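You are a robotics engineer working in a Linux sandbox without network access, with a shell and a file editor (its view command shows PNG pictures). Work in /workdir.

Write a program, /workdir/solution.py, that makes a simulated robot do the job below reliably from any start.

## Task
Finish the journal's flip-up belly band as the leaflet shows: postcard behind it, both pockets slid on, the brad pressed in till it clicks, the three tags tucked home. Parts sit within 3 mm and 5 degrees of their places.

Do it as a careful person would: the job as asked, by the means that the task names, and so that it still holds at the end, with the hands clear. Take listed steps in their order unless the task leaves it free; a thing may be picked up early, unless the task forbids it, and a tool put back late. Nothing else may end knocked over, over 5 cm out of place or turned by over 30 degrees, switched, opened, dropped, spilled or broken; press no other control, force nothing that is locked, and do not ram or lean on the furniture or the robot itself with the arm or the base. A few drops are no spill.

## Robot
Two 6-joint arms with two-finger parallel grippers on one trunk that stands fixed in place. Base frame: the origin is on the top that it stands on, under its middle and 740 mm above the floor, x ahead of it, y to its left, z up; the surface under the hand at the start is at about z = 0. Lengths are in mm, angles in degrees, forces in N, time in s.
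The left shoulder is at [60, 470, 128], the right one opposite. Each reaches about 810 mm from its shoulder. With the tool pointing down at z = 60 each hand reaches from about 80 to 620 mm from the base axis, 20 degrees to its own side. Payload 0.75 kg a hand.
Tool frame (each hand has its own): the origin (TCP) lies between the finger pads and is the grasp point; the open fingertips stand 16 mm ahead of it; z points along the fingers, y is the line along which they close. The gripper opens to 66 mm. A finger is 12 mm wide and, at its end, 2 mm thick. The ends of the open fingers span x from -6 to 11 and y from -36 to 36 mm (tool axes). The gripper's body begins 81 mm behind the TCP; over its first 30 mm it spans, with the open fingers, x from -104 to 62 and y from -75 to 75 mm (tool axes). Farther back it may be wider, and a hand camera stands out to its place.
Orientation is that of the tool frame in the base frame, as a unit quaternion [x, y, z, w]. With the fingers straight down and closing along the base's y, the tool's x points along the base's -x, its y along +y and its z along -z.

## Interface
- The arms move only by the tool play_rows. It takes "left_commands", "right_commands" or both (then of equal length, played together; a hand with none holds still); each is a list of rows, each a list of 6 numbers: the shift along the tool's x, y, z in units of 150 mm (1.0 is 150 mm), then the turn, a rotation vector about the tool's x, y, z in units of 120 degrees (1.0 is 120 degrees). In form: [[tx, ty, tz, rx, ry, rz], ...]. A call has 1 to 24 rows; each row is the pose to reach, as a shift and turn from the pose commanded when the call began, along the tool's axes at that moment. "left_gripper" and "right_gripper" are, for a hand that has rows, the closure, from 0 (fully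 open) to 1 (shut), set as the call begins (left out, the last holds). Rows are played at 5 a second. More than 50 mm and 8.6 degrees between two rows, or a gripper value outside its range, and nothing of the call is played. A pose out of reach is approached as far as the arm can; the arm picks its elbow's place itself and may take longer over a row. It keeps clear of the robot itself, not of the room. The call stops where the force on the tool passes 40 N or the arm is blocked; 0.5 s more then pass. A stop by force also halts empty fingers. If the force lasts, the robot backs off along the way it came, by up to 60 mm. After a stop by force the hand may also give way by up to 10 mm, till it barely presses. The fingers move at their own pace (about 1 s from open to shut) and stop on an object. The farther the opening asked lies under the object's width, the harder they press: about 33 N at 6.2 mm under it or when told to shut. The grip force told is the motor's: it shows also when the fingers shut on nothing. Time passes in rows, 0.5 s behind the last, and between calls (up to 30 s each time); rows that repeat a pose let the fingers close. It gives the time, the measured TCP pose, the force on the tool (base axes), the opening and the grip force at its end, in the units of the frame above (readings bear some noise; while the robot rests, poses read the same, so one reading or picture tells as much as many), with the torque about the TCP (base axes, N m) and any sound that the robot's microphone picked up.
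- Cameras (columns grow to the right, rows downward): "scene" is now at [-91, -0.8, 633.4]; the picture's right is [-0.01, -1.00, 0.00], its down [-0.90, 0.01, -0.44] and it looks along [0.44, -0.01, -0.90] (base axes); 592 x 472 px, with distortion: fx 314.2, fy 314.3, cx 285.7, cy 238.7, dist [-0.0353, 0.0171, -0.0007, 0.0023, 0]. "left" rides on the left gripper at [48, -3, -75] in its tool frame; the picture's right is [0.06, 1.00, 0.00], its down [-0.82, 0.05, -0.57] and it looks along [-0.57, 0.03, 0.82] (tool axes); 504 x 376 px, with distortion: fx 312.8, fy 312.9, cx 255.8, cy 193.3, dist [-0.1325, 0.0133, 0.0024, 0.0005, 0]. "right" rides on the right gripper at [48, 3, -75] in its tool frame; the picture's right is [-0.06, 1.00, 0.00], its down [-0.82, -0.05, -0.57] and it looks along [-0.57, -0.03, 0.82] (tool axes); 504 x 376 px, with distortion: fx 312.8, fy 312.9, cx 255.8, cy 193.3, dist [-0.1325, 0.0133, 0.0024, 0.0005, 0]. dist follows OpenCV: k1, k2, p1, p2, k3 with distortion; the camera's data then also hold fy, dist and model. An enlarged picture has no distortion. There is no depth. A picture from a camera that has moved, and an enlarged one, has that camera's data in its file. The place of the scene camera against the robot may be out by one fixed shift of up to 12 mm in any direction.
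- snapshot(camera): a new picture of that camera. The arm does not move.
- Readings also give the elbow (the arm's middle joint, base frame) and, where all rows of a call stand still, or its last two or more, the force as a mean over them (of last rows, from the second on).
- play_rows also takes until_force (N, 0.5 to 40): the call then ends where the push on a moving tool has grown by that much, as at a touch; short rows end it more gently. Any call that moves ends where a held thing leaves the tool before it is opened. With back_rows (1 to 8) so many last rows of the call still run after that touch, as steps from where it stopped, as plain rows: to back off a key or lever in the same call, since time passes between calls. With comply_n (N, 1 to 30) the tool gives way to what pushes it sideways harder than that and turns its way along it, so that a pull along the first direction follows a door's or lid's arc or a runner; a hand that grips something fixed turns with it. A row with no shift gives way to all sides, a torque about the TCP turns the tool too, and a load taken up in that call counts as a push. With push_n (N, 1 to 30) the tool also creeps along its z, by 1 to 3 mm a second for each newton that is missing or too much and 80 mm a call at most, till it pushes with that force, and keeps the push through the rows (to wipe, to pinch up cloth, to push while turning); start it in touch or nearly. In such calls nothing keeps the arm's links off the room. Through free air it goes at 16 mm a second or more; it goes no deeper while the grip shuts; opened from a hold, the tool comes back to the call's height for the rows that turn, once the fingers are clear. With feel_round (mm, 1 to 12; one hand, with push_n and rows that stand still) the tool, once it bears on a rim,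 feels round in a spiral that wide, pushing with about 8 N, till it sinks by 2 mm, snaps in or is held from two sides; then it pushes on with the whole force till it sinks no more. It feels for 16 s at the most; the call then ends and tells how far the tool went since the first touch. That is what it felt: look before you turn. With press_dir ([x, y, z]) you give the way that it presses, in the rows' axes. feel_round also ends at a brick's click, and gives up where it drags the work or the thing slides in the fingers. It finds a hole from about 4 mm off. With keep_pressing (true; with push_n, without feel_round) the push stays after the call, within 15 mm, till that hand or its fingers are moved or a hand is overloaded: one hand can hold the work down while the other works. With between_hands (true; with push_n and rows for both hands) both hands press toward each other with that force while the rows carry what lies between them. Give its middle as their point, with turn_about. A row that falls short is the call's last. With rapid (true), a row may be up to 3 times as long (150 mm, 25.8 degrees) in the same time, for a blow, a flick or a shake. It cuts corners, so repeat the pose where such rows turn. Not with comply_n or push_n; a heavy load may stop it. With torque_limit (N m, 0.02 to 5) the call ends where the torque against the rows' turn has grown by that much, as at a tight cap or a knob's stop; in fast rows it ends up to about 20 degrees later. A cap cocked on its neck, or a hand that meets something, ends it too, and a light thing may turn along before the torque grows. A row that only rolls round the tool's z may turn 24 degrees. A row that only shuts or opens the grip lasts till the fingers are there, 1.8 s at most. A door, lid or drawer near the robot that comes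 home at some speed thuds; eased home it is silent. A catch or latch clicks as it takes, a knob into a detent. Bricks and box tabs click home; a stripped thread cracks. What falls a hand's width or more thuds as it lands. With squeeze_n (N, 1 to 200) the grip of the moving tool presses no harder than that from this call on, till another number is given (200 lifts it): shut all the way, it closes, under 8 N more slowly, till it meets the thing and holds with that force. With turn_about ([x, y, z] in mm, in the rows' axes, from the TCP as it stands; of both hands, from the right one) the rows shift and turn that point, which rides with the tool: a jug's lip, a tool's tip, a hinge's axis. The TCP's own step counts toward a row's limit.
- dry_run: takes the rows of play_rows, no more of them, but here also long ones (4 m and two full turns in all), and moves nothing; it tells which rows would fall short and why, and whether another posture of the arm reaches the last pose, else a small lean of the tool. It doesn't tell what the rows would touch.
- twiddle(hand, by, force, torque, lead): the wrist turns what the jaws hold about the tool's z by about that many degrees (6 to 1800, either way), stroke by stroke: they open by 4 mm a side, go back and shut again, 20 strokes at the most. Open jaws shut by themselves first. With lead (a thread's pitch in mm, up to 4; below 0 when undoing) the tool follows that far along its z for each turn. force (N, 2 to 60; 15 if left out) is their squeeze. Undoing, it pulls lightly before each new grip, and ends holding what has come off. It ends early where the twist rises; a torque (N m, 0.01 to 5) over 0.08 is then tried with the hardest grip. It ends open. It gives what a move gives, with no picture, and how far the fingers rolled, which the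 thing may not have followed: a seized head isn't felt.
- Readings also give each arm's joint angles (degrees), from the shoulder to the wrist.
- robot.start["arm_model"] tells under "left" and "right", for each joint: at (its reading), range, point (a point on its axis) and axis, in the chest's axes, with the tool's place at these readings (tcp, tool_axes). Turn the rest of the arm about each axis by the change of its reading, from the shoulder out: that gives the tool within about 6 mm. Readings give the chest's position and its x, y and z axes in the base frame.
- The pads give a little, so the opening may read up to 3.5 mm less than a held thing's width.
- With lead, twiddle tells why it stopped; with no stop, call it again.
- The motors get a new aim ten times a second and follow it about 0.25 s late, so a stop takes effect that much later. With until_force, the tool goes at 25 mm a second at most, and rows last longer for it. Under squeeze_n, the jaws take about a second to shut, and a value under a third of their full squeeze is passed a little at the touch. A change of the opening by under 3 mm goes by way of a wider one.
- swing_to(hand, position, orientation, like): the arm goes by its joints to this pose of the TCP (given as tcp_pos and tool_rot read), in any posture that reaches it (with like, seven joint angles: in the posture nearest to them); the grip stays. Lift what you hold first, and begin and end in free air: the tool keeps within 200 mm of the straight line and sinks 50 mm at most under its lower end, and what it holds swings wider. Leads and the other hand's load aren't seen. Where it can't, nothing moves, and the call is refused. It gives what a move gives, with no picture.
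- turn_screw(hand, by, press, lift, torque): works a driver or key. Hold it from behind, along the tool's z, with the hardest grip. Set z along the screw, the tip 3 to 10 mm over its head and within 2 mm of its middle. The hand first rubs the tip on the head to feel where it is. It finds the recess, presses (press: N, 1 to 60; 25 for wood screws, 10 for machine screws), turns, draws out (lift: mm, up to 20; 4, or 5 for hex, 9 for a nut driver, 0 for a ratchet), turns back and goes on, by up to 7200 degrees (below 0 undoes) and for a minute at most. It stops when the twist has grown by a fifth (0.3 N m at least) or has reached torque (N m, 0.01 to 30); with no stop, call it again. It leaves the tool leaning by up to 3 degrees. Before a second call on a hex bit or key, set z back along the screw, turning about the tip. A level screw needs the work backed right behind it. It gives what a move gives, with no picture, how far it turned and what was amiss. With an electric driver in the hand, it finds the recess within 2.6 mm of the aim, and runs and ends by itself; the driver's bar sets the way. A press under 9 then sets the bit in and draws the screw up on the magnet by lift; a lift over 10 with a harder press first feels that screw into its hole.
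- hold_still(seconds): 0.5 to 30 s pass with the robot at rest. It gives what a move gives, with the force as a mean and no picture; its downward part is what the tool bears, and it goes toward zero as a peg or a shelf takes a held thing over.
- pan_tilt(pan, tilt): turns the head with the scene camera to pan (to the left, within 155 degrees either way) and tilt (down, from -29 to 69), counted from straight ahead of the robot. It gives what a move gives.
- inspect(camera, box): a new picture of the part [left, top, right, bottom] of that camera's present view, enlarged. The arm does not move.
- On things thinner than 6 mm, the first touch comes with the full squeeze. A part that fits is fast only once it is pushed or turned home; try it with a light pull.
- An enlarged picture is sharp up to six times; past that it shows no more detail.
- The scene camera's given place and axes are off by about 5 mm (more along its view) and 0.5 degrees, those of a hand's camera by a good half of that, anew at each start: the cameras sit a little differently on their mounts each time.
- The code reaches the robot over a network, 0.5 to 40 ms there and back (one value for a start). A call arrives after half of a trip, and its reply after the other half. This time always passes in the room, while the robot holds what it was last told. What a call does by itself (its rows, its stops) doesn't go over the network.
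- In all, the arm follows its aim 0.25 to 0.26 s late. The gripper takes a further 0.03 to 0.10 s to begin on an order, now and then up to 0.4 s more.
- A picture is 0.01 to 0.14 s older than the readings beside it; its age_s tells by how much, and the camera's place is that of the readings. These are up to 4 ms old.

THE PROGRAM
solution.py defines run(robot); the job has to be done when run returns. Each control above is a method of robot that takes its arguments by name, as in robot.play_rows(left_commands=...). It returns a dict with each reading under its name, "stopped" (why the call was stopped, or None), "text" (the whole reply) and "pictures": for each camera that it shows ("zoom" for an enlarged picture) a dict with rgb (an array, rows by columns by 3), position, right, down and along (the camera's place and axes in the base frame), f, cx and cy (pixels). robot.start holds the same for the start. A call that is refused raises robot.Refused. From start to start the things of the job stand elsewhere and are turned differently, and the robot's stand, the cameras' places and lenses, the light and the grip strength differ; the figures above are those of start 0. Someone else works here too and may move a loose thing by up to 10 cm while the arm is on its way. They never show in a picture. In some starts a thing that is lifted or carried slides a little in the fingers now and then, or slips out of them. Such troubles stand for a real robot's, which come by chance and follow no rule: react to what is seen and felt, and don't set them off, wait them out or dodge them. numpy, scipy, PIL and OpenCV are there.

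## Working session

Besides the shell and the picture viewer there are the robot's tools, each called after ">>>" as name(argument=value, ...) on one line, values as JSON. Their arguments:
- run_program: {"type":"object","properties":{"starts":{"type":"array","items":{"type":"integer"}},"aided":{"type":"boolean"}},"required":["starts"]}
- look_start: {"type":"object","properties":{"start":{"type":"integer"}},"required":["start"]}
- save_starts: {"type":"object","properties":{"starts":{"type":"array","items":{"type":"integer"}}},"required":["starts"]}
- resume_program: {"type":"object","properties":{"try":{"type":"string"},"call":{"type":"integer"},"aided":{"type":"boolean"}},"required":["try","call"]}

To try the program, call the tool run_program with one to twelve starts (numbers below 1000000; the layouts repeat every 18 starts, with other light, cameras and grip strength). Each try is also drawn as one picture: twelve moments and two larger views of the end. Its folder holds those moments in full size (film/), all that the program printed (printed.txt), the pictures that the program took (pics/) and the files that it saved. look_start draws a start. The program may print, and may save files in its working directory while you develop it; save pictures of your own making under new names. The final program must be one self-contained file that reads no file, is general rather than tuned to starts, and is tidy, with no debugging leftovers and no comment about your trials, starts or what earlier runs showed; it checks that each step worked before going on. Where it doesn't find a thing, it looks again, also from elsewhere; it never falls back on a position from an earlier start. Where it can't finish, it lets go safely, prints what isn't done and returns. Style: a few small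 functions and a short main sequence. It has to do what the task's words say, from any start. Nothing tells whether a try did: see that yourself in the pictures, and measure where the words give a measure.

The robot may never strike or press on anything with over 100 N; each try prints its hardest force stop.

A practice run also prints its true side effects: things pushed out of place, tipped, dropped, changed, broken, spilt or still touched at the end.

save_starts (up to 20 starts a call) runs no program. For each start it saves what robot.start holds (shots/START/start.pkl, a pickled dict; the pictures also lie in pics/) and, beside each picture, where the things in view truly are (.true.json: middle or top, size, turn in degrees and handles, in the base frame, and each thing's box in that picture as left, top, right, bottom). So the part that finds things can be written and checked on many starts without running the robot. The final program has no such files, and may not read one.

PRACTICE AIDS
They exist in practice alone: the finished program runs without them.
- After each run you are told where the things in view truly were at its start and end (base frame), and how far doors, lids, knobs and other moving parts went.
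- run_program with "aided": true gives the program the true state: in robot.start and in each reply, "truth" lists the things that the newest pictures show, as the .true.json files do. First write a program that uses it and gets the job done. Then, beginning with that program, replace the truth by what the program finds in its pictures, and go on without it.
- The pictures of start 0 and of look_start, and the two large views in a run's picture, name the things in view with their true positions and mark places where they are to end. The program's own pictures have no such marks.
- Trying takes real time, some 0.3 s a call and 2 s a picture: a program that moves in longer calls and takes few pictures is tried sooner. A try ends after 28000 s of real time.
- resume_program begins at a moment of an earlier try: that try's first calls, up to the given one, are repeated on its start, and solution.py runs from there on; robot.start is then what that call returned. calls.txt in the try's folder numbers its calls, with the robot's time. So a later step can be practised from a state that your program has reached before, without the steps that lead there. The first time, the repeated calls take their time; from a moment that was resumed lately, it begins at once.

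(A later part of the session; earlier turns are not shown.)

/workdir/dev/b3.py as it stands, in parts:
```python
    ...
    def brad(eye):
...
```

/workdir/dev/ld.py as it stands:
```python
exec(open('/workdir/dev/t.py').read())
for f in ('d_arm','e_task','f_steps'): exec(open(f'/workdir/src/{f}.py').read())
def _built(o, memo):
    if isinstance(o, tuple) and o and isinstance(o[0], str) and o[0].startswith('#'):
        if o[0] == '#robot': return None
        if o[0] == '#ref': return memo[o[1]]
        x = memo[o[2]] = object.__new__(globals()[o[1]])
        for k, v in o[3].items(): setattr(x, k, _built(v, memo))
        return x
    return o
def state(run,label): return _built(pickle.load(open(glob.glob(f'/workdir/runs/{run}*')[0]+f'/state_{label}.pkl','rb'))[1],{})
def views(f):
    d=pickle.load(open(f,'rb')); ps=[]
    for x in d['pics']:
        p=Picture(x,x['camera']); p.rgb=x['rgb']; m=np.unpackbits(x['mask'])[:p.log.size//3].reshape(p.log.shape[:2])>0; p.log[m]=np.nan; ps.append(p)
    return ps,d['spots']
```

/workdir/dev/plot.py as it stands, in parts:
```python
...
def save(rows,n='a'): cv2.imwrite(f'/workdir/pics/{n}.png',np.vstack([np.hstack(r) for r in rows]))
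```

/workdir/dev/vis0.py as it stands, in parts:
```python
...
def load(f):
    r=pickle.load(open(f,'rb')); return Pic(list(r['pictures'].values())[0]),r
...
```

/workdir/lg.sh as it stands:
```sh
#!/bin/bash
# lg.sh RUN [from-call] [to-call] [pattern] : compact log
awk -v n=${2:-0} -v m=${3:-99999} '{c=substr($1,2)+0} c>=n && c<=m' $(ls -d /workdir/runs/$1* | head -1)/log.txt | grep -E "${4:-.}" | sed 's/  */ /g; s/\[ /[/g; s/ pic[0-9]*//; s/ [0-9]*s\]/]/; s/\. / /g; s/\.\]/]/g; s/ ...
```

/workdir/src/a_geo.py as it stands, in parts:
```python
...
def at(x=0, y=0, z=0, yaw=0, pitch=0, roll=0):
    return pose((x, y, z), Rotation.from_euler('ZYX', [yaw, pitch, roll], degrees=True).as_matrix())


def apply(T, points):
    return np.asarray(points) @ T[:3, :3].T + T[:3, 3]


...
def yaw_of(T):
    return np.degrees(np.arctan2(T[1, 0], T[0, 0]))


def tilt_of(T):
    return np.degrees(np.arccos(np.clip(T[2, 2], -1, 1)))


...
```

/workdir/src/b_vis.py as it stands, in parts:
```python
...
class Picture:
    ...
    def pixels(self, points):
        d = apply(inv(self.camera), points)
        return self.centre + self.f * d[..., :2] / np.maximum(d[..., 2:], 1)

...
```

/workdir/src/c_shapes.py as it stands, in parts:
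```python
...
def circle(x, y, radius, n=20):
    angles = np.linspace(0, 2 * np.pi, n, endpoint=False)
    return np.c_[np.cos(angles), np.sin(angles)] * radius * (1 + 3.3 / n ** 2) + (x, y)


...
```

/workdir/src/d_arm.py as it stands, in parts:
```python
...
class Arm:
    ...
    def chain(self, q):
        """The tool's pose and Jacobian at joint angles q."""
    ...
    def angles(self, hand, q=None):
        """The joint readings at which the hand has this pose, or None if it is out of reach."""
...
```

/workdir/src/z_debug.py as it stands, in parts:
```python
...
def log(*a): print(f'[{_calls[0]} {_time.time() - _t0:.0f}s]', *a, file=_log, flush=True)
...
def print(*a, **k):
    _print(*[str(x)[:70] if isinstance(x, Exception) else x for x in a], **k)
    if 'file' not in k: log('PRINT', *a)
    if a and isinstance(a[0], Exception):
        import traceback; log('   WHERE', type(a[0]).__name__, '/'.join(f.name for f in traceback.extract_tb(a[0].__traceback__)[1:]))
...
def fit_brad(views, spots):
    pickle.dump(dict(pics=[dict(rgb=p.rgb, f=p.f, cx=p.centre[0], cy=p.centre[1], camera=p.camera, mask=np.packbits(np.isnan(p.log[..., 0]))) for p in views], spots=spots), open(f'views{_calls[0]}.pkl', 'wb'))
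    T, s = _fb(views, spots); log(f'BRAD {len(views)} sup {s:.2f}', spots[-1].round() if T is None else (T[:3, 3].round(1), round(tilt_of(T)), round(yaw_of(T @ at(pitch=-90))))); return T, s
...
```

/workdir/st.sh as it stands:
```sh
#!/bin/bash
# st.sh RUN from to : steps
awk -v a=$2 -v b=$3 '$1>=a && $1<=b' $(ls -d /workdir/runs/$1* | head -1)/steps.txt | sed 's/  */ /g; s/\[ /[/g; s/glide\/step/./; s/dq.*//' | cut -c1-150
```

```bash
cd /workdir/dev; cat > lag2.py <<'E'
from ld import *
import re
rows=[]
for f in sorted(glob.glob('/workdir/runs/0[45]*/steps.txt')):
    run=f.split('/')[3]
    try: desk=state(run+'/..'+'/'+run,'right')
    except Exception as e: continue
    prev={}
    for l in open(f):
        if not l[0].isdigit(): continue
        side=l.split()[1]; arrs=[np.array(a.split(),float) for a in re.findall(r'\[([^\]]*)\]',l)]
        p=arrs[0]; arm=desk.left if side=='l' else desk.right
        if 'dq' in l and side in prev and 'glide/step' in l and p[2]>26:
            err,dq,b=arrs[2],arrs[3],arrs[4]
            q=arm.angles(at(*p)); q0=arm.angles(at(*prev[side]))
            if q is not None and q0 is not None:
                mv=np.degrees(q-q0); want=mv-dq
                T=arm.chain(q)[0]; r=norm(T[:2,3]-arm.points[0,:2]); far=(r-320)/170
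                if abs(mv[1])>0.15 and want[1]*np.sign(mv[1])>0.12:
                    s=np.sign(mv[1]); lead=-dq[1]+(-0.2-0.65*far)+b[1]+s*(0.8+0.25*far)
                    rw=norm((T@at(z=-200))[:2,3]-arm.points[0,:2])
                    rows.append((side=='l',s,lead,r,rw,np.degrees(q[1]),np.degrees(q[2]),int(run.split('start')[1]),-dq[1]+b[1]))
        prev[side]=p
A=np.array(rows); np.save('lag.npy',A); print(len(A))
left,s,lead,r,rw,q1,q2,st,res=A.T
print('now',np.sqrt(np.mean(res**2)))
f=(r-320)/170; fw=(rw-320)/170; one=np.ones(len(A))
for name,X in dict(r=[one,f,s,s*f],rw=[one,fw,s,s*fw],rw2=[one,fw,fw**2,s,s*fw],both=[one,f,fw,s,s*fw],lr=[one,fw,left,s,s*fw,s*left],q=[one,np.cos(np.radians(q1)),np.sin(np.radians(q1)),fw,s,s*fw],lrq=[one,fw,fw**2,left,s,s*fw,s*left]).items():
    X=np.array(X).T; c=np.linalg.lstsq(X,lead,rcond=None)[0]; e=lead-X@c
    print(name,c.round(2),e.std().round(3),'left far',e[(left>0)&(r>540)].mean().round(2),'left near',e[(left>0)&(r<540)&(s>0)].mean().round(2),'right far',e[(left==0)&(r>540)].mean().round(2))
E
python lag2.py
```

```text
1850
now 0.2783240382544603
r [-0.23 -0.59  0.91  0.19] 0.266 left far 0.49 left near 0.28 right far 0.0
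rw [-0.34 -0.57  0.96  0.19] 0.26 left far 0.39 left near 0.29 right far -0.07
rw2 [-0.32 -0.54 -0.06  0.95  0.19] 0.259 left far 0.43 left near 0.28 right far -0.05
both [-0.3  -0.2  -0.39  0.95  0.19] 0.258 left far 0.44 left near 0.28 right far -0.03
lr [-0.39 -0.55  0.39  0.92  0.22 -0.01] 0.237 left far -0.0 left near -0.0 right far -0.06
q [-0.75  0.46 -0.48 -0.3   0.95  0.19] 0.259 left far 0.44 left near 0.28 right far -0.04
lrq [-0.35 -0.5  -0.09  0.42  0.91  0.23 -0.02] 0.234 left far 0.04 left near -0.01 right far -0.03
```

```bash
cd /workdir/dev; cat > lag3.py <<'E'
import numpy as np,pickle,glob
A=np.load('lag.npy'); left,s,lead,r,rw,q1,q2,st,res=A.T
fw=(rw-320)/170; e=lead-(-0.39-0.55*fw+s*(0.92+0.22*fw))
for k in sorted(set(st)):
    try: S=pickle.load(open(f'/workdir/shots/{int(k)%18}/start.pkl','rb'))
    except Exception as x: S=None
    o=[]
    for L in (1,0):
        m=(st==k)&(left==L)
        o.append(f"{e[m].mean():.2f}±{e[m].std():.2f} ({m.sum()})" if m.any() else '-')
    print(int(k),o,None if S is None else (S['left_tcp_pos'],S['left_tool_rot'],S['right_tcp_pos'],S['right_tool_rot']))
E
python lag3.py
```

```text
0 ['0.47±0.17 (19)', '0.07±0.17 (78)'] ([346.3, 75.1, 241.0], [0.001, 1.0, 0.005, -0.003], [303.9, -287.6, 338.6], [-0.002, 1.0, -0.003, -0.003])
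1 ['0.56±0.14 (15)', '-0.08±0.13 (129)'] ([351.2, 48.1, 215.6], [0.0, 1.0, 0.005, -0.004], [306.2, -284.6, 286.5], [-0.002, 1.0, -0.002, -0.004])
2 ['-', '-0.13±0.19 (87)'] ([290.0, 4.5, 214.7], [0.0, 1.0, 0.007, -0.004], [304.1, -326.9, 251.3], [-0.001, 1.0, -0.003, -0.004])
3 ['0.47±0.15 (2)', '-0.11±0.22 (22)'] ([351.4, 46.0, 214.6], [0.001, 1.0, 0.006, -0.004], [283.5, -213.1, 296.4], [-0.001, 1.0, -0.004, -0.004])
4 ['-', '-0.15±0.18 (89)'] ([353.0, 33.9, 214.9], [0.001, 1.0, 0.006, -0.005], [285.6, -305.5, 309.7], [-0.001, 1.0, -0.002, -0.003])
5 ['0.28±0.12 (11)', '-0.06±0.24 (134)'] ([289.1, 21.5, 215.6], [0.001, 1.0, 0.007, -0.004], [355.7, -332.5, 276.1], [-0.001, 1.0, -0.003, -0.004])
7 ['0.54±0.06 (2)', '-0.12±0.15 (59)'] ([289.9, 8.6, 214.6], [0.0, 1.0, 0.007, -0.004], [313.6, -353.3, 276.9], [-0.003, 1.0, -0.001, -0.004])
8 ['0.60±0.00 (2)', '-0.12±0.23 (103)'] ([290.5, 3.3, 215.4], [0.0, 1.0, 0.006, -0.004], [295.4, -296.0, 323.9], [-0.002, 1.0, -0.002, -0.004])
9 ['0.32±0.15 (19)', '0.02±0.21 (84)'] ([288.7, 25.7, 214.9], [0.0, 1.0, 0.007, -0.004], [307.2, -284.7, 314.1], [-0.001, 1.0, -0.004, -0.004])
12 ['0.47±0.07 (2)', '0.07±0.31 (119)'] ([288.2, 35.4, 258.5], [0.001, 1.0, 0.006, -0.003], [343.5, -310.3, 257.7], [-0.001, 1.0, -0.003, -0.004])
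16 ['0.52±0.08 (4)', '-0.04±0.27 (110)'] ([350.3, 53.7, 214.5], [0.0, 1.0, 0.007, -0.004], [421.8, -411.2, 264.7], [0.0, 1.0, -0.002, -0.005])
110 ['0.44±0.11 (19)', '0.24±0.19 (85)'] ([290.0, 4.5, 214.7], [0.0, 1.0, 0.007, -0.004], [304.1, -326.9, 251.3], [-0.001, 1.0, -0.003, -0.004])
111 ['0.33±0.12 (18)', '0.05±0.14 (97)'] ([351.4, 46.0, 214.6], [0.001, 1.0, 0.006, -0.004], [283.5, -213.1, 296.4], [-0.001, 1.0, -0.004, -0.004])
112 ['0.51±0.07 (3)', '0.21±0.16 (66)'] ([353.0, 33.9, 214.9], [0.001, 1.0, 0.006, -0.005], [285.6, -305.5, 309.7], [-0.001, 1.0, -0.002, -0.003])
114 ['0.60±0.00 (1)', '-0.10±0.21 (72)'] ([289.3, 18.2, 215.8], [0.001, 1.0, 0.006, -0.003], [308.3, -282.3, 247.1], [-0.001, 1.0, -0.002, -0.005])
115 ['0.36±0.09 (2)', '-0.05±0.15 (37)'] ([289.9, 8.6, 214.6], [0.0, 1.0, 0.007, -0.004], [313.6, -353.3, 276.9], [-0.003, 1.0, -0.001, -0.004])
118 ['-0.12±0.00 (1)', '-0.10±0.21 (23)'] ([288.4, 29.0, 215.2], [0.001, 1.0, 0.007, -0.003], [313.8, -276.6, 306.4], [-0.001, 1.0, -0.003, -0.004])
121 ['0.33±0.20 (20)', '0.04±0.22 (104)'] ([349.9, 54.7, 214.6], [0.001, 1.0, 0.006, -0.005], [338.0, -346.9, 290.0], [-0.002, 1.0, -0.003, -0.003])
122 ['0.39±0.14 (19)', '0.24±0.25 (94)'] ([289.4, 21.4, 215.9], [0.0, 1.0, 0.005, -0.004], [438.9, -412.6, 239.9], [-0.001, 1.0, -0.002, -0.004])
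123 ['0.30±0.16 (20)', '0.07±0.19 (79)'] ([347.2, 72.1, 215.8], [0.001, 1.0, 0.005, -0.004], [334.3, -315.2, 286.0], [-0.001, 1.0, -0.004, -0.004])
```

```bash
cd /workdir; cat runs/050_start8/printed.txt; ./lg.sh 050_start8 0 9999 'PRINT|CHECK|NOTE|BRAD|PLAN|rel brad|true brass' | cut -c1-200 | tail -70
```

```text
the brad has not clicked in
the brad is not to be seen
the brad is not to be seen
the brad has not clicked in
the brad is not to be seen
the brad has not clicked in
Not done: brad, kraft tag, striped tag, dotted tag
END fern 0.6,-0.9,0,0; rose -0.6,-0.6,0,0; blue -0.9,-1.9,0,0; brass 0.0,0.1,1,0; kraft -; striped -; dotted - calls 758
[22] CHECKPOINT get_ready
[42] CHECKPOINT left
[56] CHECKPOINT right
[142] CHECKPOINT postcard
[164] CHECKPOINT band
[268] CHECKPOINT rose
[334] CHECKPOINT blue
[342] CHECKPOINT postcard2
[352] CHECKPOINT rose2
[369] BRAD 2 sup 0.87 (array([175.1, -278.3, 24.4]), 1, 34)
[369] PLAN right take [176 -278 25 45 -20 0] put [199 9 33 74 -21 -0] tilt 0
[390] true brass brad [174.0, -282.0, 43.0] -90.0 2 [32.0, 54.0]
[394] true brass brad [191.0, 3.0, 52.0] -61.0 1 [42.0, 63.0]
[395] rel brad [-0.7 -2.9 22.2 135.5 0.2 3.5] feel_for_hole
[402] true brass brad [194.0, 4.0, 46.0] -61.0 3 [35.0, 57.0]
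[403] rel brad [-0.3 0 15.7 135 0.6 2.7] feel_for_hole
[421] PRINT the brad has not clicked in
[424] true brass brad [196.0, 6.0, 30.0] -62.0 0 [19.0, 40.0]
[440] BRAD 2 sup 0.66 (array([199.2, 9.2, 34.2]), 12, -50)
[454] BRAD 2 sup 0.34 (array([301.3, 58.2, 27.4]), 16, 143)
[468] BRAD 2 sup 0.36 (array([352.5, 102.2, 30.9]), 21, -126)
[482] BRAD 2 sup 0.33 (array([293.8, 91 , 8.2]), 103, 91)
[495] BRAD 2 sup 0.33 (array([280.3, 114.5, 24.7]), 127, -6)
[497] PRINT the brad is not to be seen
[514] BRAD 2 sup 0.67 (array([199.3, 9 , 34.4]), 4, 12)
[527] BRAD 2 sup 0.31 (array([354 , 96 , 30.3]), 39, 127)
[541] BRAD 2 sup 0.35 (array([287.6, 61.1, 22.5]), 87, 121)
[555] BRAD 2 sup 0.30 (array([267.8, 36.9, -8.3]), 11, -149)
[557] PRINT the brad is not to be seen
[574] BRAD 2 sup 0.87 (array([199.5, 9.2, 34.3]), 1, 111)
[574] PLAN right take [200 10 35 45 -20 -1] put [199 9 33 74 -20 0] tilt 0
[593] true brass brad [196.0, 7.0, 52.0] -62.0 1 [42.0, 63.0]
[596] true brass brad [192.0, 3.0, 55.0] -33.0 1 [44.0, 65.0]
[597] true brass brad [192.0, 3.0, 54.0] -33.0 1 [44.0, 65.0]
[597] rel brad [-0.3 -1.9 24.3 135.3 0.2 1.8] feel_for_hole
[600] true brass brad [194.0, 3.0, 46.0] -33.0 1 [35.0, 56.0]
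[601] rel brad [0.7 -0.9 15.9 135.3 0.1 1.6] feel_for_hole
[618] PRINT the brad has not clicked in
[621] true brass brad [196.0, 6.0, 30.0] -36.0 0 [19.0, 40.0]
[637] BRAD 2 sup 0.57 (array([202.7, 8.4, 30.1]), 2, 114)
[651] BRAD 2 sup 0.34 (array([290.4, 59.6, 19.4]), 90, 30)
[665] BRAD 2 sup 0.37 (array([356.3, 103.9, 33.5]), 17, 56)
[679] BRAD 2 sup 0.33 (array([295.6, 57.1, 27.6]), 89, -140)
[693] BRAD 2 sup 0.40 (array([275 , 113.2, 27.6]), 3, 46)
[695] PRINT the brad is not to be seen
[712] BRAD 2 sup 0.75 (array([199.1, 9.3, 34.4]), 1, -28)
[712] PLAN right take [200 10 35 44 -20 2] put [199 9 33 74 -20 0] tilt 0
[734] true brass brad [194.0, 7.0, 52.0] -36.0 1 [41.0, 62.0]
[737] true brass brad [194.0, 3.0, 53.0] -8.0 3 [42.0, 64.0]
[738] rel brad [0.4 -0.3 22.5 134.7 -0.3 2.1] feel_for_hole
[741] true brass brad [194.0, 4.0, 45.0] -8.0 3 [34.0, 56.0]
[742] rel brad [0.3 -1.1 15.1 134.8 -0.2 1.4] feel_for_hole
[756] PRINT the brad has not clicked in
[758] CHECKPOINT brad
[758] PRINT Not done: brad, kraft tag, striped tag, dotted tag
[758] PRINT END fern 0.6,-0.9,0,0; rose -0.6,-0.6,0,0; blue -0.9,-1.9,0,0; brass 0.0,0.1,1,0; kraft -; striped -; dotted - calls 7
```

```bash
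cd /workdir; ./st.sh 050_start8 402 422; ./st.sh 050_start8 604 619;  for r in 110 111 112 114 12 121 122 123; do echo == $r; n=$(./lg.sh 050_start$r/../050_start$r 0 9999 'NOTE.*(snap|click)' | head -1); echo $n; c=$(echo $n | sed 's/\[\([0-9]*\)\].*/\1/'); ./st.sh 050_start$r/../050_start$r $((c-4)) $c; done
```

```text
404 r . at [200. 9.9 46. 75.8 -20.9 -5.8] w 14.5 g 34 F [1. 1.9 0.7] err [0.4 -1.2 0.2] 
405 r . at [199.7 9.9 43. 76.3 -21.2 -7.3] w 14.5 g 33 F [0.7 0.1 1.1] err [-0.1 -1. -1. ] 
406 r . at [200.1 10.8 44.8 76.4 -21.3 -7.7] w 14.5 g 33 F [0.6 -0.9 -0.6] err [0.4 -0.1 0.8] 
407 r . at [199.4 10.4 44.1 76.3 -21.3 -7.5] w 14.5 g 33 F [-0.4 0.9 0.6] err [-0.4 -0.6 0.2] 
408 r . at [199.4 11.4 44.4 76.4 -21.5 -7.4] w 14.5 g 32 F [0.4 1.2 0.8] err [-0.4 0.4 0.5] 
409 r . at [199.8 11.2 44.4 76.4 -21.5 -7.5] w 14.5 g 33 F [0.2 0.6 0. ] err [0.1 0.3 0.4] 
410 r . at [199.7 10.1 41. 76.6 -21.4 -7.5] w 14.5 g 33 F [-0.6 0.6 1.4] err [-0. -0.8 0. ] 
411 r . at [199.9 11.1 40.3 76.7 -21.6 -7.6] w 14.5 g 34 F [0. -1.5 1.4] err [0.2 0.2 1.3] 
412 r . at [199.7 12. 38.2 76.4 -21.7 -7.4] w 14.5 g 32 F [-1.3 0.5 2. ] err [-0. 1.1 1.2] 
413 r . at [199.3 11.3 36.6 76.4 -21.7 -7.3] w 14.5 g 33 F [-1.2 2.9 2.5] err [-0.4 0.3 1.6] 
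414 r . at [199.3 11.5 34.5 76.4 -21.6 -7.3] w 14.5 g 33 F [0. -0.1 2.4] err [-0.5 0.6 1.6] 
415 r . at [199.8 12.1 32.4 76.4 -21.6 -7.3] w 14.5 g 33 F [0.9 2.1 2.5] err [0.1 1.2 1.4] 
416 r . at [200. 12.3 31.5 76.4 -21.6 -7.3] w 14.5 g 32 F [0.6 1.1 4.8] err [0.2 1.4 2.5] 
417 r . at [200.1 12.8 31.3 76.5 -21.8 -7.3] w 14.5 g 33 F [-0.8 -1.6 8.9] err [0.4 1.8 4.4] 
418 r . at [200.1 12.8 31.1 76.5 -21.9 -7.3] w 14.5 g 33 F [-1.8 -3.5 13.6] err [0.4 1.9 6.2] 
419 r release/grip at [206.3 11.4 31.9 76.6 -21.9 -7.8] w 27.8 g 0 F [1.2 -8.2 13.8]
420 r release/move at [206.5 11.3 55.9 76.5 -22. -7.8] w 28.4 g 0 F [-0.5 -0.8 -2.9]
421 r release/grip at [206.4 11.3 57.3 76.7 -22. -7.9] w 66.0 g 0 F [0.2 -0.3 -2.6]
422 r park/move at [205.3 11.2 73.9 76.6 -22. -7.7] w 66.0 g 0 F [-0.4 0.4 -1.9]
604 r . at [200.2 11.1 42. 75.4 -20. -4.7] w 14.1 g 33 F [-0.2 1.1 -1.7] err [0.4 -0.1 -0.8] 
605 r . at [200.3 12.1 43.1 75.3 -20.3 -4.6] w 14.1 g 33 F [0.4 2.6 -1.5] err [0.6 1. 0.3] 
606 r . at [199.7 11.8 42.8 75.3 -20.2 -4.5] w 14.1 g 33 F [1.9 3.5 0.1] err [0. 0.7 0. ] 
607 r . at [199.9 11.8 40.2 75.4 -20.1 -4.6] w 14.1 g 32 F [-0.4 -0.8 1.4] err [0.2 0.6 0.4] 
608 r . at [199.7 11.6 37.9 75.4 -20.1 -4.6] w 14.1 g 33 F [-0.3 0.5 2.1] err [0. 0.5 0.1] 
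609 r . at [199.3 11.5 35.6 75.4 -20.1 -4.5] w 14.1 g 33 F [0.5 0.7 2.2] err [-0.4 0.3 -0.1] 
610 r . at [199.6 11.7 33. 75.4 -20.1 -4.5] w 14.1 g 33 F [-0.1 0.3 1.1] err [-0.2 0.5 -0.8] 
611 r . at [200.2 11.8 32.7 75.6 -20.2 -4.7] w 14.1 g 33 F [0.6 1.9 1.1] err [0.5 0.7 0.9] 
612 r . at [199.9 12.1 31.2 75.1 -20.2 -4.5] w 14.1 g 33 F [0.2 -0.2 2.5] err [0.1 0.9 1.4] 
613 r . at [199.8 13. 30.8 75.7 -20.4 -4.6] w 14.1 g 33 F [-1.1 0.2 6.5] err [0.1 1.8 3. ] 
614 r . at [199.9 13. 30.7 75.3 -20.5 -4.4] w 14.1 g 33 F [-1.8 -2.1 8.7] err [0.2 1.9 4.9] 
615 r . at [199.9 13.2 30.6 75.3 -20.6 -4.4] w 14.1 g 33 F [-1.6 -3.8 12.3] err [0.2 2. 6.8] 
616 r release/grip at [206.1 11.5 31.1 75.2 -20.7 -4.8] w 27.7 g 0 F [2.4 -5.3 16.9]
617 r release/move at [205.8 11.8 55.8 75.2 -20.7 -4.7] w 28.3 g 0 F [-0.4 0.6 -3.4]
618 r release/grip at [205.8 12.3 57. 75.2 -20.9 -4.8] w 66.3 g 0 F [0.5 1.3 -1.5]
619 r park/move at [204.6 13. 75.3 75.1 -21. -4.5] w 66.3 g 0 F [0.4 -0.9 -3.1]
== 110
[448] NOTE {'heard': 'snap'}
444 r . at [148.5 42.2 37.7 29.8 -22.8 -2.1] w 14.5 g 33 F [0. 0.2 1.5] err [-0.2 0.9 2.1] 
445 r . at [148.5 42.4 35.3 29.9 -22.8 -2.2] w 14.5 g 32 F [0.2 1. 1.9] err [-0.2 1.1 1.7] 
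446 r . at [148.9 42.3 33.3 29.8 -22.8 -2.1] w 14.5 g 33 F [0.1 1. 2.3] err [0.2 1. 1.7] 
447 r . at [149. 42.2 32.8 29.8 -22.9 -2.1] w 14.5 g 33 F [0.5 0. 3.4] err [0.4 0.9 3.2] 
448 r . at [149.4 41.9 31.9 29.8 -23. -2.2] w 14.5 g 33 F [-1. -3.5 9.7] err [0.8 0.6 4.3] 
== 111
[341] NOTE {'heard': 'snap'}
337 r . at [187.3 14.8 41.6 51.1 -22. -2.8] w 13.8 g 26 F [0.2 1.6 5.4] err [0.7 1. 3.8] 
338 r . at [186.9 14.4 37.3 51.2 -21.7 -2.9] w 13.8 g 26 F [0.5 2.6 2.6] err [0.2 0.6 1.5] 
339 r . at [187.1 14.4 35.1 51.3 -21.7 -3. ] w 13.8 g 26 F [0.1 1.8 2.8] err [0.4 0.7 1.3] 
340 r . at [187. 14.6 33.6 51.4 -21.9 -2.9] w 13.8 g 26 F [0.4 3.8 3.4] err [0.4 0.8 1.8] 
341 r . at [187.6 14.8 32.9 51.1 -21.9 -2.8] w 13.9 g 26 F [0.1 1.7 7.4] err [1. 1. 3.1] 
== 112
[340] NOTE {'heard': 'snap'}
336 r . at [158.4 36.4 37.8 42.3 -21.5 -2.3] w 14.2 g 33 F [1.2 2. 1.9] err [0.4 0.8 1.5] 
337 r . at [158.2 36.4 35.7 42.3 -21.5 -2.2] w 14.2 g 33 F [0.2 1.9 1.8] err [0.3 0.8 1.4] 
338 r . at [158.6 36.4 34.3 42.4 -21.6 -2.3] w 14.2 g 33 F [1.2 1.6 3.5] err [0.7 0.8 2. ] 
339 r . at [158.5 36.9 33.1 42.4 -21.7 -2.3] w 14.2 g 33 F [0.7 2.1 2.7] err [0.5 1.3 2.8] 
340 r . at [158.9 37.1 32. 42.5 -21.8 -2.3] w 14.5 g 33 F [-1.2 0.7 11.9] err [1. 1.5 3.7] 
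== 114
[360] NOTE {'heard': 'snap'}
356 r . at [149.6 35.2 39. 36.9 -21.6 -1.5] w 14.5 g 33 F [-0.3 0.3 1.7] err [-0.1 0.4 0.3] 
357 r . at [149.7 34.7 37.3 36.7 -21.6 -1.4] w 14.5 g 33 F [0.7 1.4 2.2] err [0. -0. 0.6] 
358 r . at [149.9 34.9 35.6 36.8 -21.6 -1.5] w 14.5 g 33 F [0.4 -0.3 1.8] err [0.2 0.1 0.9] 
359 r . at [150.2 35.3 32.9 37. -21.8 -1.5] w 14.5 g 33 F [1.5 3.3 2.5] err [0.5 0.5 0.2] 
360 r . at [150.7 35.3 32. 36.8 -21.8 -1.5] w 14.5 g 32 F [1.7 0.5 4.2] err [1. 0.5 1.3] 
== 12
[341] NOTE {'heard': 'snap'}
337 r . at [195.2 34.5 38.8 41.3 -21.9 -0.7] w 14.7 g 27 F [0.9 1.8 1.5] err [1.3 0.6 0.4] 
338 r . at [195.2 34.5 38.5 41.3 -21.9 -0.7] w 14.7 g 27 F [0.9 -0.5 0.7] err [1.3 0.6 2. ] 
339 r . at [195. 34.5 34.5 41.3 -21.9 -0.7] w 14.7 g 27 F [1.1 0.3 1.7] err [1. 0.6 0.1] 
340 r . at [195. 34.4 34.2 41.3 -21.9 -0.7] w 14.7 g 27 F [0.5 0.9 2. ] err [1. 0.5 1.8] 
341 r . at [194.9 34.9 32.1 41.4 -22. -0.5] w 14.7 g 28 F [0.4 0.7 8.7] err [1. 1.1 1.7] 
== 121
[423] NOTE {'heard': 'snap'}
419 r . at [151.6 29.8 38.6 51.9 -21.2 0.3] w 14.7 g 26 F [-0.2 1. 0.5] err [-0.2 -0.5 1. ] 
420 r . at [151.3 29.9 35.4 52. -21.1 0.2] w 14.7 g 26 F [-0.4 0.7 2.7] err [-0.5 -0.4 -0.1] 
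421 r . at [151.8 30.2 33.6 52. -21.2 0.3] w 14.7 g 27 F [0.3 1.6 1.9] err [0. -0.1 0. ] 
422 r . at [151.8 30.4 32.4 51.9 -21.3 0.4] w 14.7 g 27 F [0.3 1. 1.7] err [0. 0.1 0.8] 
423 r . at [151.9 30.8 31.4 52. -21.4 0.4] w 14.7 g 26 F [-0.7 -0.9 7.8] err [0.1 0.5 1.9] 
== 122
[448] NOTE {'heard': 'snap'}
444 r . at [147.2 43.5 40.6 33.3 -28.8 0.5] w 14.1 g 32 F [0.8 0.8 0.1] err [0.4 -0.2 1.4] 
445 r . at [146.9 43.8 39.4 33.3 -28.8 0.6] w 14.1 g 33 F [-0.1 0.7 1.9] err [0. 0.1 2.2] 
446 r . at [146.9 43.9 37.8 33.3 -28.8 0.6] w 14.1 g 33 F [0.1 0.9 2. ] err [0. 0.2 2.6] 
447 r . at [146.9 44.4 35.9 33.4 -28.8 0.7] w 14.1 g 33 F [-1.4 0.3 2.2] err [0.1 0.7 2.8] 
448 r . at [147.1 44.2 34.6 33.3 -28.9 0.6] w 14.1 g 33 F [-1.5 -2.8 7.6] err [0.3 0.5 3.5] 
== 123
[349] NOTE {'heard': 'snap'}
345 r . at [197.7 11.8 39.5 59.2 -18.7 -2.3] w 14.4 g 24 F [0.4 2.5 2.2] err [0.1 0.9 1.9] 
346 r . at [197.8 11.9 37.5 59.2 -18.8 -2.3] w 14.4 g 26 F [0. 3. 2.1] err [0.2 1. 2. ] 
347 r . at [197.6 11.6 34.7 59.1 -18.8 -2.3] w 14.4 g 25 F [0.6 3.5 2.1] err [0.1 0.7 1.2] 
348 r . at [198.2 12. 33.6 59. -18.9 -2.2] w 14.4 g 25 F [1.5 2. 2.6] err [0.6 1.1 2. ] 
349 r . at [198.4 12.4 31.6 58.9 -19. -2.2] w 14.4 g 25 F [1.3 2.4 8. ] err [0.9 1.5 2.1] 
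```

```bash
cd /workdir; cat runs/050_start115/printed.txt; ./lg.sh 050_start115 0 9999 'PRINT|CHECK|NOTE|BRAD|PLAN|rel brad|true brass' | cut -c1-200 | sed -n '8,60p'
```

```text
the brad has not clicked in
the brad is not to be seen
the brad is not to be seen
the brad is not to be seen
the brad is not to be seen
the brad is not to be seen
Not done: brad, kraft tag, striped tag, dotted tag
END fern -0.1,-0.7,0,0; rose 0.0,0.6,0,0; blue -0.5,0.0,0,0; brass -; kraft -; striped -; dotted - calls 738
[292] CHECKPOINT blue
[298] CHECKPOINT postcard2
[305] CHECKPOINT rose2
[322] BRAD 2 sup 0.85 (array([138.8, -230.2, 15.5]), 179, -19)
[322] PLAN right take [138 -229 14 136 -48 -1] put [166 -176 21 135 41 0] tilt 90
[345] true brass brad [140.0, -226.0, 38.0] 171.0 178 [27.0, 49.0]
[349] true brass brad [165.0, -175.0, 35.0] -137.0 92 [23.0, 46.0]
[364] true brass brad [162.0, -176.0, 23.0] -150.0 92 [14.0, 32.0]
[378] BRAD 2 sup 0.87 (array([162.8, -178.9, 24.1]), 91, -45)
[378] PLAN right take [164 -180 23 135 -45 0] put [147 19 34 -51 46 0] tilt 0
[398] true brass brad [162.0, -177.0, 44.0] -148.0 91 [35.0, 53.0]
[404] true brass brad [149.0, 15.0, 51.0] 124.0 1 [40.0, 61.0]
[405] true brass brad [149.0, 15.0, 50.0] 124.0 1 [40.0, 61.0]
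[405] rel brad [0.2 -2.3 16.9 46 14.3 -4.6] feel_for_hole
[416] true brass brad [152.0, 16.0, 51.0] 121.0 16 [38.0, 64.0]
[417] rel brad [-0.5 0.4 16.7 45 0.5 -0.5] feel_for_hole
[427] PRINT the brad has not clicked in
[430] true brass brad [115.0, 47.0, 8.0] 81.0 92 [-4.0, 20.0]
[445] BRAD 2 sup 0.65 (array([120.8, 47.6, 2.2]), 92, -9)
[457] BRAD 2 sup 0.55 (array([120.9, 53.5, -2 ]), 92, -9)
[471] BRAD 2 sup 0.33 (array([217 , -41.7, 22.5]), 100, 171)
[485] BRAD 2 sup 0.28 (array([272.9, 55.2, 21.7]), 87, -8)
[498] BRAD 2 sup 0.35 (array([337.2, -3.7, 31.1]), 8, -176)
[500] PRINT the brad is not to be seen
[516] BRAD 2 sup 0.43 (array([124.8, 28.4, 16.5]), 15, -75)
[530] BRAD 2 sup 0.38 (array([224.6, 35.5, 18.8]), 92, 175)
[544] BRAD 2 sup 0.41 (array([274.6, 57.6, 23 ]), 88, 175)
[558] BRAD 2 sup 0.39 (array([335.6, -6.8, 29.5]), 91, -98)
[560] PRINT the brad is not to be seen
[576] BRAD 2 sup 0.47 (array([119.7, 56 , -3.5]), 98, -3)
[590] BRAD 2 sup 0.41 (array([258 , 60.5, 11 ]), 85, -8)
[604] BRAD 2 sup 0.44 (array([275.6, 57.2, 23.7]), 86, -8)
[617] BRAD 2 sup 0.38 (array([337.8, -3.9, 30.8]), 94, -94)
[619] PRINT the brad is not to be seen
[635] BRAD 2 sup 0.58 (array([120.8, 53.6, -2.3]), 91, -10)
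[649] BRAD 2 sup 0.41 (array([258.3, 60.6, 10.3]), 85, -8)
[663] BRAD 2 sup 0.31 (array([272.8, 55.4, 21.4]), 91, -6)
[676] BRAD 2 sup 0.33 (array([337.5, -3.8, 30.9]), 8, 163)
[678] PRINT the brad is not to be seen
[694] BRAD 2 sup 0.51 (array([120.7, 52.8, -2 ]), 93, -8)
[708] BRAD 2 sup 0.36 (array([216.7, -44.5, 22.1]), 8, -8)
[722] BRAD 2 sup 0.40 (array([275.2, 57.8, 23.4]), 87, 177)
[736] BRAD 2 sup 0.33 (array([337.5, -4.4, 31 ]), 91, -96)
[738] PRINT the brad is not to be seen
[738] CHECKPOINT brad
[738] PRINT Not done: brad, kraft tag, striped tag, dotted tag
[738] PRINT END fern -0.1,-0.7,0,0; rose 0.0,0.6,0,0; blue -0.5,0.0,0,0; brass -; kraft -; striped -; dotted - calls 738
```

```bash
cd /workdir; cat dev/b3.py; ls runs/050_start115/views*; ./st.sh 050_start115 430 460; cat > dev/vw.py <<'E'
from ld import *
import sys
tiles=[]
for f in sys.argv[1:]:
    ps,spots=views(f); T,s=fit_brad(ps,spots); print(f,s,T[:3,3].round(1),round(tilt_of(T)),round(yaw_of(T@at(pitch=-90))),[p.camera[:3,3].round() for p in ps])
    row=[]
    for p in ps:
        im=p.rgb[...,::-1].copy(); im[np.isnan(p.log[...,0])]//=2
        for r in brad(apply(inv(T),p.camera[:3,3])):
            cv2.circle(im,tuple(int(v) for v in p.pixels(apply(T,r[:3]))),1,(0,0,255),-1)
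        row.append(cv2.resize(im,(400,300)))
    tiles.append(np.hstack(row))
cv2.imwrite('/workdir/pics/a.png',np.vstack(tiles))
E
cd dev; python vw.py ../runs/050_start115/views445.pkl ../runs/050_start115/views457.pkl ../runs/050_start8/views440.pkl
```

```text
exec(open('/workdir/dev/ld.py').read())
import multiprocessing as mp
def mkbrad(pinstep,key):
    def brad(eye):
        across = np.linalg.svd(eye[None])[2][1:]
        across[0] *= np.sign(np.cross(*across) @ eye * eye[2])
        def flat(points): return np.float32(points @ across.T / (1 - points @ eye / (eye @ eye))[..., None])
        rows = []
        for part, other, step in ((HEAD, PIN, 2.5), (PIN, HEAD, pinstep)):
            corners, cover = part[cv2.convexHull(flat(part), returnPoints=False).ravel()], cv2.convexHull(flat(other))
            for a, b in zip(corners, np.roll(corners, -1, axis=0)):
                cuts = np.linspace(a, b, int(norm(b - a) / step) + 2)
                rows += [np.r_[p, q, 0, key] for p, q in zip(cuts, cuts[1:]) if norm(flat(p) - flat(q)) > 0.6 and cv2.pointPolygonTest(cover, flat((p + q) / 2).tolist(), False) < 0]
        return np.array(rows)
    return brad
def job(a):
    f,ps,key=a; brad=mkbrad(ps,key); pictures,spots=views(f); R=[]
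    for tilt, yaw in [(0, 0), (180, 0)] + [(tilt, yaw) for tilt in (30, 90, 135) for yaw in range(0, 360, 45)]:
        middles = [fit([picture], brad, at(*point, yaw, tilt), spread(4, 4, 8, 8), 6)[0][:3, 3] for picture, point in zip(pictures, meeting(pictures, spots)[1])]
        centred = [copy.copy(picture) for picture in pictures]
        for picture, middle in zip(centred, middles): picture.camera = pose(-middle) @ picture.camera
        turned, support = fit(centred, brad, at(yaw=yaw, pitch=tilt), spread(2, 2, 15, 15), 2)
        R.append((support,tilt,tilt_of(turned),yaw_of(turned@at(pitch=-90))))
    up=R[0]; R.sort(reverse=True); o=[r for r in R if abs(r[2]-R[0][2])>25][0]
    return f"{R[0][0]:.2f}@{R[0][2]:3.0f}/{R[0][3]:4.0f} ({o[0]:.2f}@{o[2]:3.0f}) up {up[0]:.2f}"
if __name__=='__main__':
    F=sys.argv[1:]; V=[(2.5,BRASS),(1.2,BRASS),(1.2,(.4,.5,-1)),(1.2,(.1,.7,-.9))]
    with mp.Pool(2) as P: out=P.map(job,[(f,*v) for f in F for v in V])
    for i,f in enumerate(F): print(f.split('/')[-2][:3],f.split('views')[1][:-4],' | '.join(out[i*len(V):(i+1)*len(V)]))
runs/050_start115/views322.pkl
runs/050_start115/views378.pkl
runs/050_start115/views445.pkl
runs/050_start115/views457.pkl
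runs/050_start115/views471.pkl
runs/050_start115/views485.pkl
runs/050_start115/views498.pkl
runs/050_start115/views516.pkl
runs/050_start115/views530.pkl
runs/050_start115/views544.pkl
runs/050_start115/views558.pkl
runs/050_start115/views576.pkl
runs/050_start115/views590.pkl
runs/050_start115/views604.pkl
runs/050_start115/views617.pkl
runs/050_start115/views635.pkl
runs/050_start115/views649.pkl
runs/050_start115/views663.pkl
runs/050_start115/views676.pkl
runs/050_start115/views694.pkl
runs/050_start115/views708.pkl
runs/050_start115/views722.pkl
runs/050_start115/views736.pkl
437 r hop/move at [135.4 -23.3 71.3 64.1 -34.3 -0.6] w 66.2 g 0 F [0. -3.2 0.3]
438 r hop/move at [137. -23.1 51.5 64.2 -34.4 -0.8] w 66.2 g 0 F [-0.2 -0.6 2. ]
441 r hop/move at [135.4 -27.7 71.3 64.4 -33.7 -1.4] w 66.2 g 0 F [-1.3 0.7 -2.6]
442 r hop/move at [175.7 -8.5 75.9 139.1 -35. -0. ] w 66.2 g 0 F [-2.5 -3.2 -0.2]
443 r hop/move at [176.2 -10.6 55.8 139.6 -35.1 -0. ] w 66.2 g 0 F [0.2 0.2 1.3]
446 r park/move at [175.9 -11.8 73.3 139.5 -35. 0.1] w 66.2 g 0 F [1. -0.7 -2.2]
447 r park/move at [188. -426.4 248.2 30.7 -0. 1. ] w 66.2 g 0 F [1. 0.2 -2.9]
449 r hop/move at [119.8 9.5 71.6 98.5 -34.4 -0.1] w 66.2 g 0 F [-1. -3.3 0.7]
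450 r hop/move at [120.9 10.4 53. 98.8 -34.6 -0.2] w 66.2 g 0 F [-0.4 -0.1 1.6]
453 r hop/move at [120.9 8.4 71.9 98.4 -34.2 -0. ] w 66.2 g 0 F [0. 0.1 -3.1]
454 r hop/move at [143.4 26. 75.5 143.8 -35.1 0.1] w 66.2 g 0 F [-2.2 -4.2 -0.6]
455 r hop/move at [143.7 25.5 55.2 143.9 -35. -0.1] w 66.2 g 0 F [0.8 0.5 1.8]
458 r park/move at [144.3 26. 72.4 143.6 -34.8 -0.1] w 66.2 g 0 F [0.5 0.1 -2.8]
460 r park/move at [188.9 -426.4 250.3 30.7 -0. 1. ] w 66.2 g 0 F [0.6 1.1 -2.1]
../runs/050_start115/views445.pkl 0.6454668315575052 [120.8  47.6   2.2] 92 -9 [array([  95., -100.,  102.]), array([242., -70., 105.])]
../runs/050_start115/views457.pkl 0.5534493454390423 [120.9  53.5  -2. ] 92 -9 [array([131., -77., 103.]), array([213., -29., 105.])]
../runs/050_start8/views440.pkl 0.6640394516329566 [199.2   9.2  34.2] 12 -50 [array([ 84., -18., 101.]), array([287., -83., 105.])]
```

View /workdir/pics/a.png

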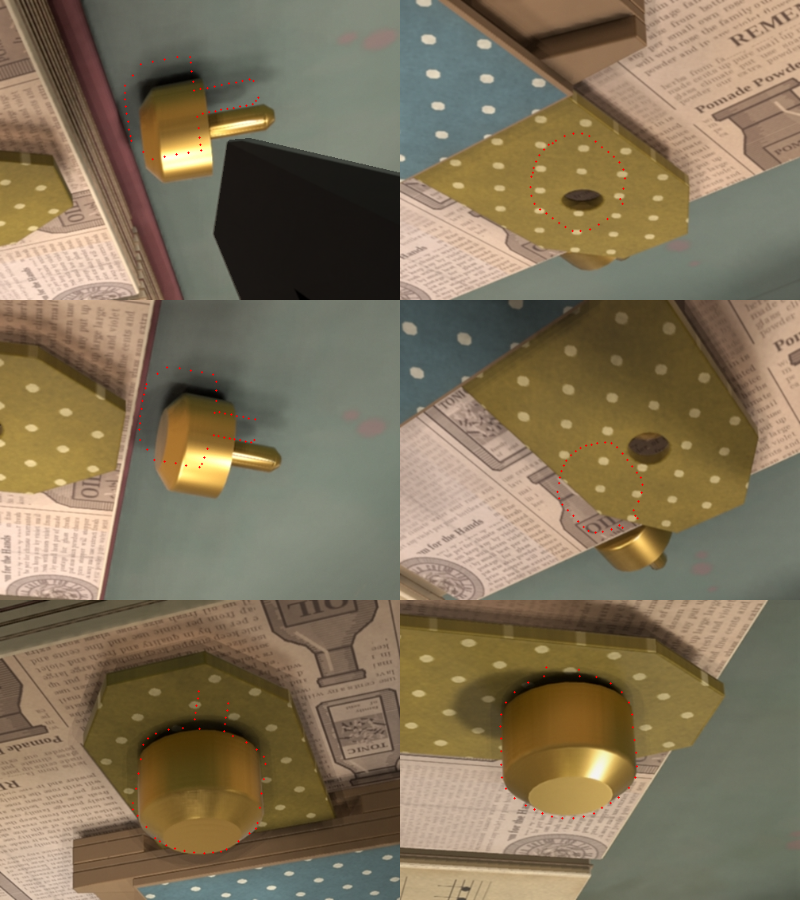

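```bash
cd /workdir; cat runs/050_start118/printed.txt; ./lg.sh 050_start118 0 9999 'PRINT|CHECK|NOTE|WHERE|look_for journal|true open|TRUTH' | cut -c1-200 | head -70
```

```text
the right hand has met something
the right hand cannot reach [326.  32.  27.]
the right hand cannot reach [288.  29.  75.]
the right hand cannot reach [288.  29.  75.]
the right hand cannot reach [288.  29.  75.]
the right hand cannot reach [288.  29.  75.]
Not done: rose pocket, blue pocket, brad, kraft tag, striped tag, dotted tag
END fern 2.2,-2.3,0,0 BAD; rose -; blue -; brass -; kraft -; striped -; dotted - calls 294
[0] TRUTH0 {'open journal': ([217.0, 77.0, 14.0], -98.0), 'fern postcard': ([168.0, -175.0, 20.0], -90.0), 'rose pocket': ([330.0,
[8] fit0 look_for journal sup 0.92 at [218.3 77.4 1.4 -98.3 0.1 0 ] d [-2.8 -0.8 1.4 0.1 -0 1.7]
[22] CHECKPOINT get_ready
[43] fit16 look_for journal sup 0.92 at [218.3 77.4 0 -98.3 -0 -0 ] d [-0 -0 0 -0 0 -0]
[43] CHECKPOINT left
[61] fit25 look_for journal sup 0.92 at [218.3 77.4 0 -98.3 -0 -0 ] d [0 0 0 0 0 0]
[61] CHECKPOINT right
[63] fit26 look_for journal sup 0.93 at [218.3 77.4 0 -98.3 -0 -0 ] d [-0 -0 0 -0 0 -0]
[70] true open journal [247.0, 72.0, 14.0] -98.0 0 [0.0, 28.0]
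[71] fit27 look_for journal sup 0.91 at [248.1 72.2 -0.1 -98.1 0 -0 ] d [-2.8 -5.2 -0.1 0 0 0.2]
[128] CHECKPOINT postcard
[130] fit39 look_for journal sup 0.92 at [248.1 72.2 0 -98.1 -0 -0 ] d [-1.2 0.8 0 -0 0 0.1]
[132] fit40 look_for journal sup 0.91 at [248.1 72.2 -0 -98.1 0 -0 ] d [0 0 -0 0 0 -0]
[148] fit42 look_for journal sup 0.91 at [248.1 72.2 -0 -98.1 0 -0 ] d [0 0 -0 0 0 -0]
[149] CHECKPOINT band
[151] fit44 look_for journal sup 0.91 at [248.1 72.2 -0 -98.1 0 -0 ] d [-0 -0 -0 0 0 -0]
[179] PRINT the right hand has met something
[179] WHERE Trouble finish/place_part/thread_pocket/glide/step
[198] fit53 look_for journal sup 0.91 at [248.1 72.2 -0.1 -98.1 0 -0 ] d [-0 -0.7 -0.1 0 0 0.1]
[252] true open journal [247.0, 73.0, 14.0] -98.0 0 [0.0, 28.0]
[255] true open journal [277.0, 75.0, 14.0] -96.0 0 [0.0, 28.0]
[258] true open journal [300.0, 79.0, 14.0] -93.0 0 [0.0, 28.0]
[261] true open journal [314.0, 85.0, 14.0] -90.0 0 [0.0, 28.0]
[265] true open journal [329.0, 93.0, 14.0] -87.0 0 [0.0, 28.0]
[266] PRINT the right hand cannot reach [326 32 27]
[266] WHERE Trouble finish/place_part/slide_home/move/path
[271] true open journal [329.0, 94.0, 14.0] -87.0 0 [0.0, 28.0]
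[272] fit98 look_for journal sup 0.62 at [330.4 93.3 -0.4 -87.4 0 -0 ] d [-0.6 -4 -0.4 -0 0 -0 ]
[272] fit99 look_for journal sup 0.64 at [330.5 93.3 -0.4 -87.4 -0 -0 ] d [-0.5 -4 -0.4 -0 0 -0 ]
[272] fit100 look_for journal sup 0.63 at [330.5 93.3 -0.4 -87.4 0 -0 ] d [-0 0 -0 0 0 0]
[272] fit101 look_for journal sup 0.38 at [331.3 93.4 -1.6 -88.1 1.6 2.5] d [0.3 -3.9 -1.6 1.7 -2.4 -0.8]
[272] fit102 look_for journal sup 0.50 at [331.1 93.1 0 -87.7 0.3 1 ] d [-0.2 -0.2 1.6 -1.4 1.5 0.5]
[274] fit103 look_for journal sup 0.26 at [206.4 90 0 -177.5 0.3 0.1] d [1.6 3.7 0 -0 -0.3 -1.5]
[274] fit104 look_for journal sup 0.25 at [206.5 90.2 -0.9 -178 1.9 -0.2] d [1.7 3.9 -0.9 0.3 -1.9 -2 ]
[274] fit105 look_for journal sup 0.25 at [206.8 90.4 -1.4 -178.1 2.2 -0.1] d [0.3 0.2 -0.5 -0.1 -0.3 -0.1]
[274] fit106 look_for journal sup 0.31 at [200.3 85.6 12.7 -177.2 -0.5 -0.4] d [-4.5 -0.7 12.7 0.4 0.5 -1.2]
[274] fit107 look_for journal sup 0.32 at [200.3 85.6 12.9 -177.2 -0.5 -0.4] d [-0 -0 0.1 -0 -0 0 ]
[276] fit108 look_for journal sup 0.26 at [206.4 89.9 0.1 -177.4 0.2 -0 ] d [1.6 4 0.1 0.1 -0.2 -1.4]
[276] fit109 look_for journal sup 0.25 at [206.6 90.2 -0.7 -178 1.9 -0.2] d [1.8 4.3 -0.7 0.3 -1.9 -2 ]
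[276] fit110 look_for journal sup 0.25 at [206.8 90.4 -1.2 -178.1 2.2 -0 ] d [0.2 0.2 -0.6 -0.2 -0.4 -0.1]
[276] fit111 look_for journal sup 0.27 at [200.2 85.8 11.1 -177.3 -0.2 -1.8] d [-4.6 -0.1 11.1 1.8 0.3 -1.3]
[276] fit112 look_for journal sup 0.28 at [200.1 85.8 11.2 -177.3 -0.3 -1.9] d [-0.1 -0 0.1 0.1 0.1 0 ]
[276] PRINT the right hand cannot reach [288 29 75]
[276] WHERE Trouble finish/place_part/look_home/hop/move/path
[278] fit113 look_for journal sup 0.64 at [330.5 93.2 -0.4 -87.4 0 -0 ] d [0 -0.1 -0.4 0 0 0 ]
[278] fit114 look_for journal sup 0.63 at [330.5 93.2 -0.4 -87.4 0 -0 ] d [0 -0.1 -0.4 0 0 0 ]
[278] fit115 look_for journal sup 0.63 at [330.5 93.2 -0.5 -87.4 0 -0 ] d [0 0 -0.1 0 -0 0 ]
[278] fit116 look_for journal sup 0.38 at [331.3 93.2 -1 -88.1 1.3 2.4] d [0.9 -0.1 -1 1.4 -2.4 -0.7]
[278] fit117 look_for journal sup 0.55 at [330.9 93.1 -0.2 -87.6 0.3 0.8] d [-0.4 -0.1 0.9 -1.1 1.6 0.5]
[280] fit118 look_for journal sup 0.26 at [206.4 89.9 0.1 -177.4 0.3 0 ] d [1.6 3.6 0.1 -0 -0.3 -1.4]
[280] fit119 look_for journal sup 0.25 at [206.5 90.3 -0.7 -178.1 2 -0 ] d [1.7 4 -0.7 0.2 -2 -2.1]
[280] fit120 look_for journal sup 0.25 at [206.7 90.4 -1.1 -178.1 2.3 0.1] d [0.2 0.2 -0.5 -0.2 -0.3 -0.1]
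[280] fit121 look_for journal sup 0.25 at [200.4 85.8 11.5 -177.3 -0.3 -1.4] d [-4.4 -0.5 11.5 1.4 0.4 -1.3]
[280] fit122 look_for journal sup 0.31 at [200.4 85.6 12.7 -177.2 -0.5 -0.5] d [0 -0.2 1.2 -0.9 0.1 0.1]
[282] fit123 look_for journal sup 0.26 at [206.4 89.9 0 -177.4 0.2 -0 ] d [1.6 4 0 0.1 -0.2 -1.4]
[282] fit124 look_for journal sup 0.29 at [206.6 89.8 0.7 -177.8 1.5 0.7] d [1.8 3.9 0.7 -0.6 -1.5 -1.8]
[282] fit125 look_for journal sup 0.29 at [206.6 89.7 0.8 -177.7 1.6 0.8] d [0 -0.1 0 -0 -0.1 0 ]
[282] fit126 look_for journal sup 0.27 at [200.4 85.9 10.9 -177.3 -0 -1.8] d [-4.4 -0.1 10.9 1.8 0.2 -1.3]
[282] fit127 look_for journal sup 0.27 at [200.3 85.9 11 -177.3 -0.1 -1.8] d [-0.1 -0 0.1 0 0 0 ]
[282] PRINT the right hand cannot reach [288 29 75]
[282] WHERE Trouble finish/place_part/look_home/hop/move/path
[284] fit128 look_for journal sup 0.62 at [330.5 93.2 -0.4 -87.4 -0 -0 ] d [0 -0 -0.4 -0 0 0 ]
[284] fit129 look_for journal sup 0.62 at [330.5 93.2 -0.5 -87.4 0 -0 ] d [0.1 0 -0.5 0 0 0 ]
[284] fit130 look_for journal sup 0.63 at [330.5 93.2 -0.5 -87.4 0 -0 ] d [0 0 -0 -0 -0 0]
[284] fit131 look_for journal sup 0.35 at [331.3 93.3 -1.5 -88.1 1.7 2.5] d [0.9 0.1 -1.5 1.8 -2.4 -0.8]
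[284] fit132 look_for journal sup 0.55 at [331 93.1 -0.3 -87.6 0.3 0.9] d [-0.3 -0.2 1.2 -1.4 1.6 0.6]
[286] fit133 look_for journal sup 0.26 at [206.4 89.9 0 -177.4 0.3 0 ] d [1.6 3.6 0 0 -0.3 -1.4]
[286] fit134 look_for journal sup 0.25 at [206.5 90.3 -0.7 -178.1 2 -0.1] d [1.7 4 -0.7 0.2 -2 -2.1]
[286] fit135 look_for journal sup 0.25 at [206.8 90.4 -1.2 -178.1 2.3 0.1] d [0.2 0.1 -0.5 -0.2 -0.3 -0.1]
[286] fit136 look_for journal sup 0.32 at [200.4 85.6 12.8 -177.3 -0.3 -0.3] d [-4.4 -0.7 12.8 0.2 0.4 -1.3]
```

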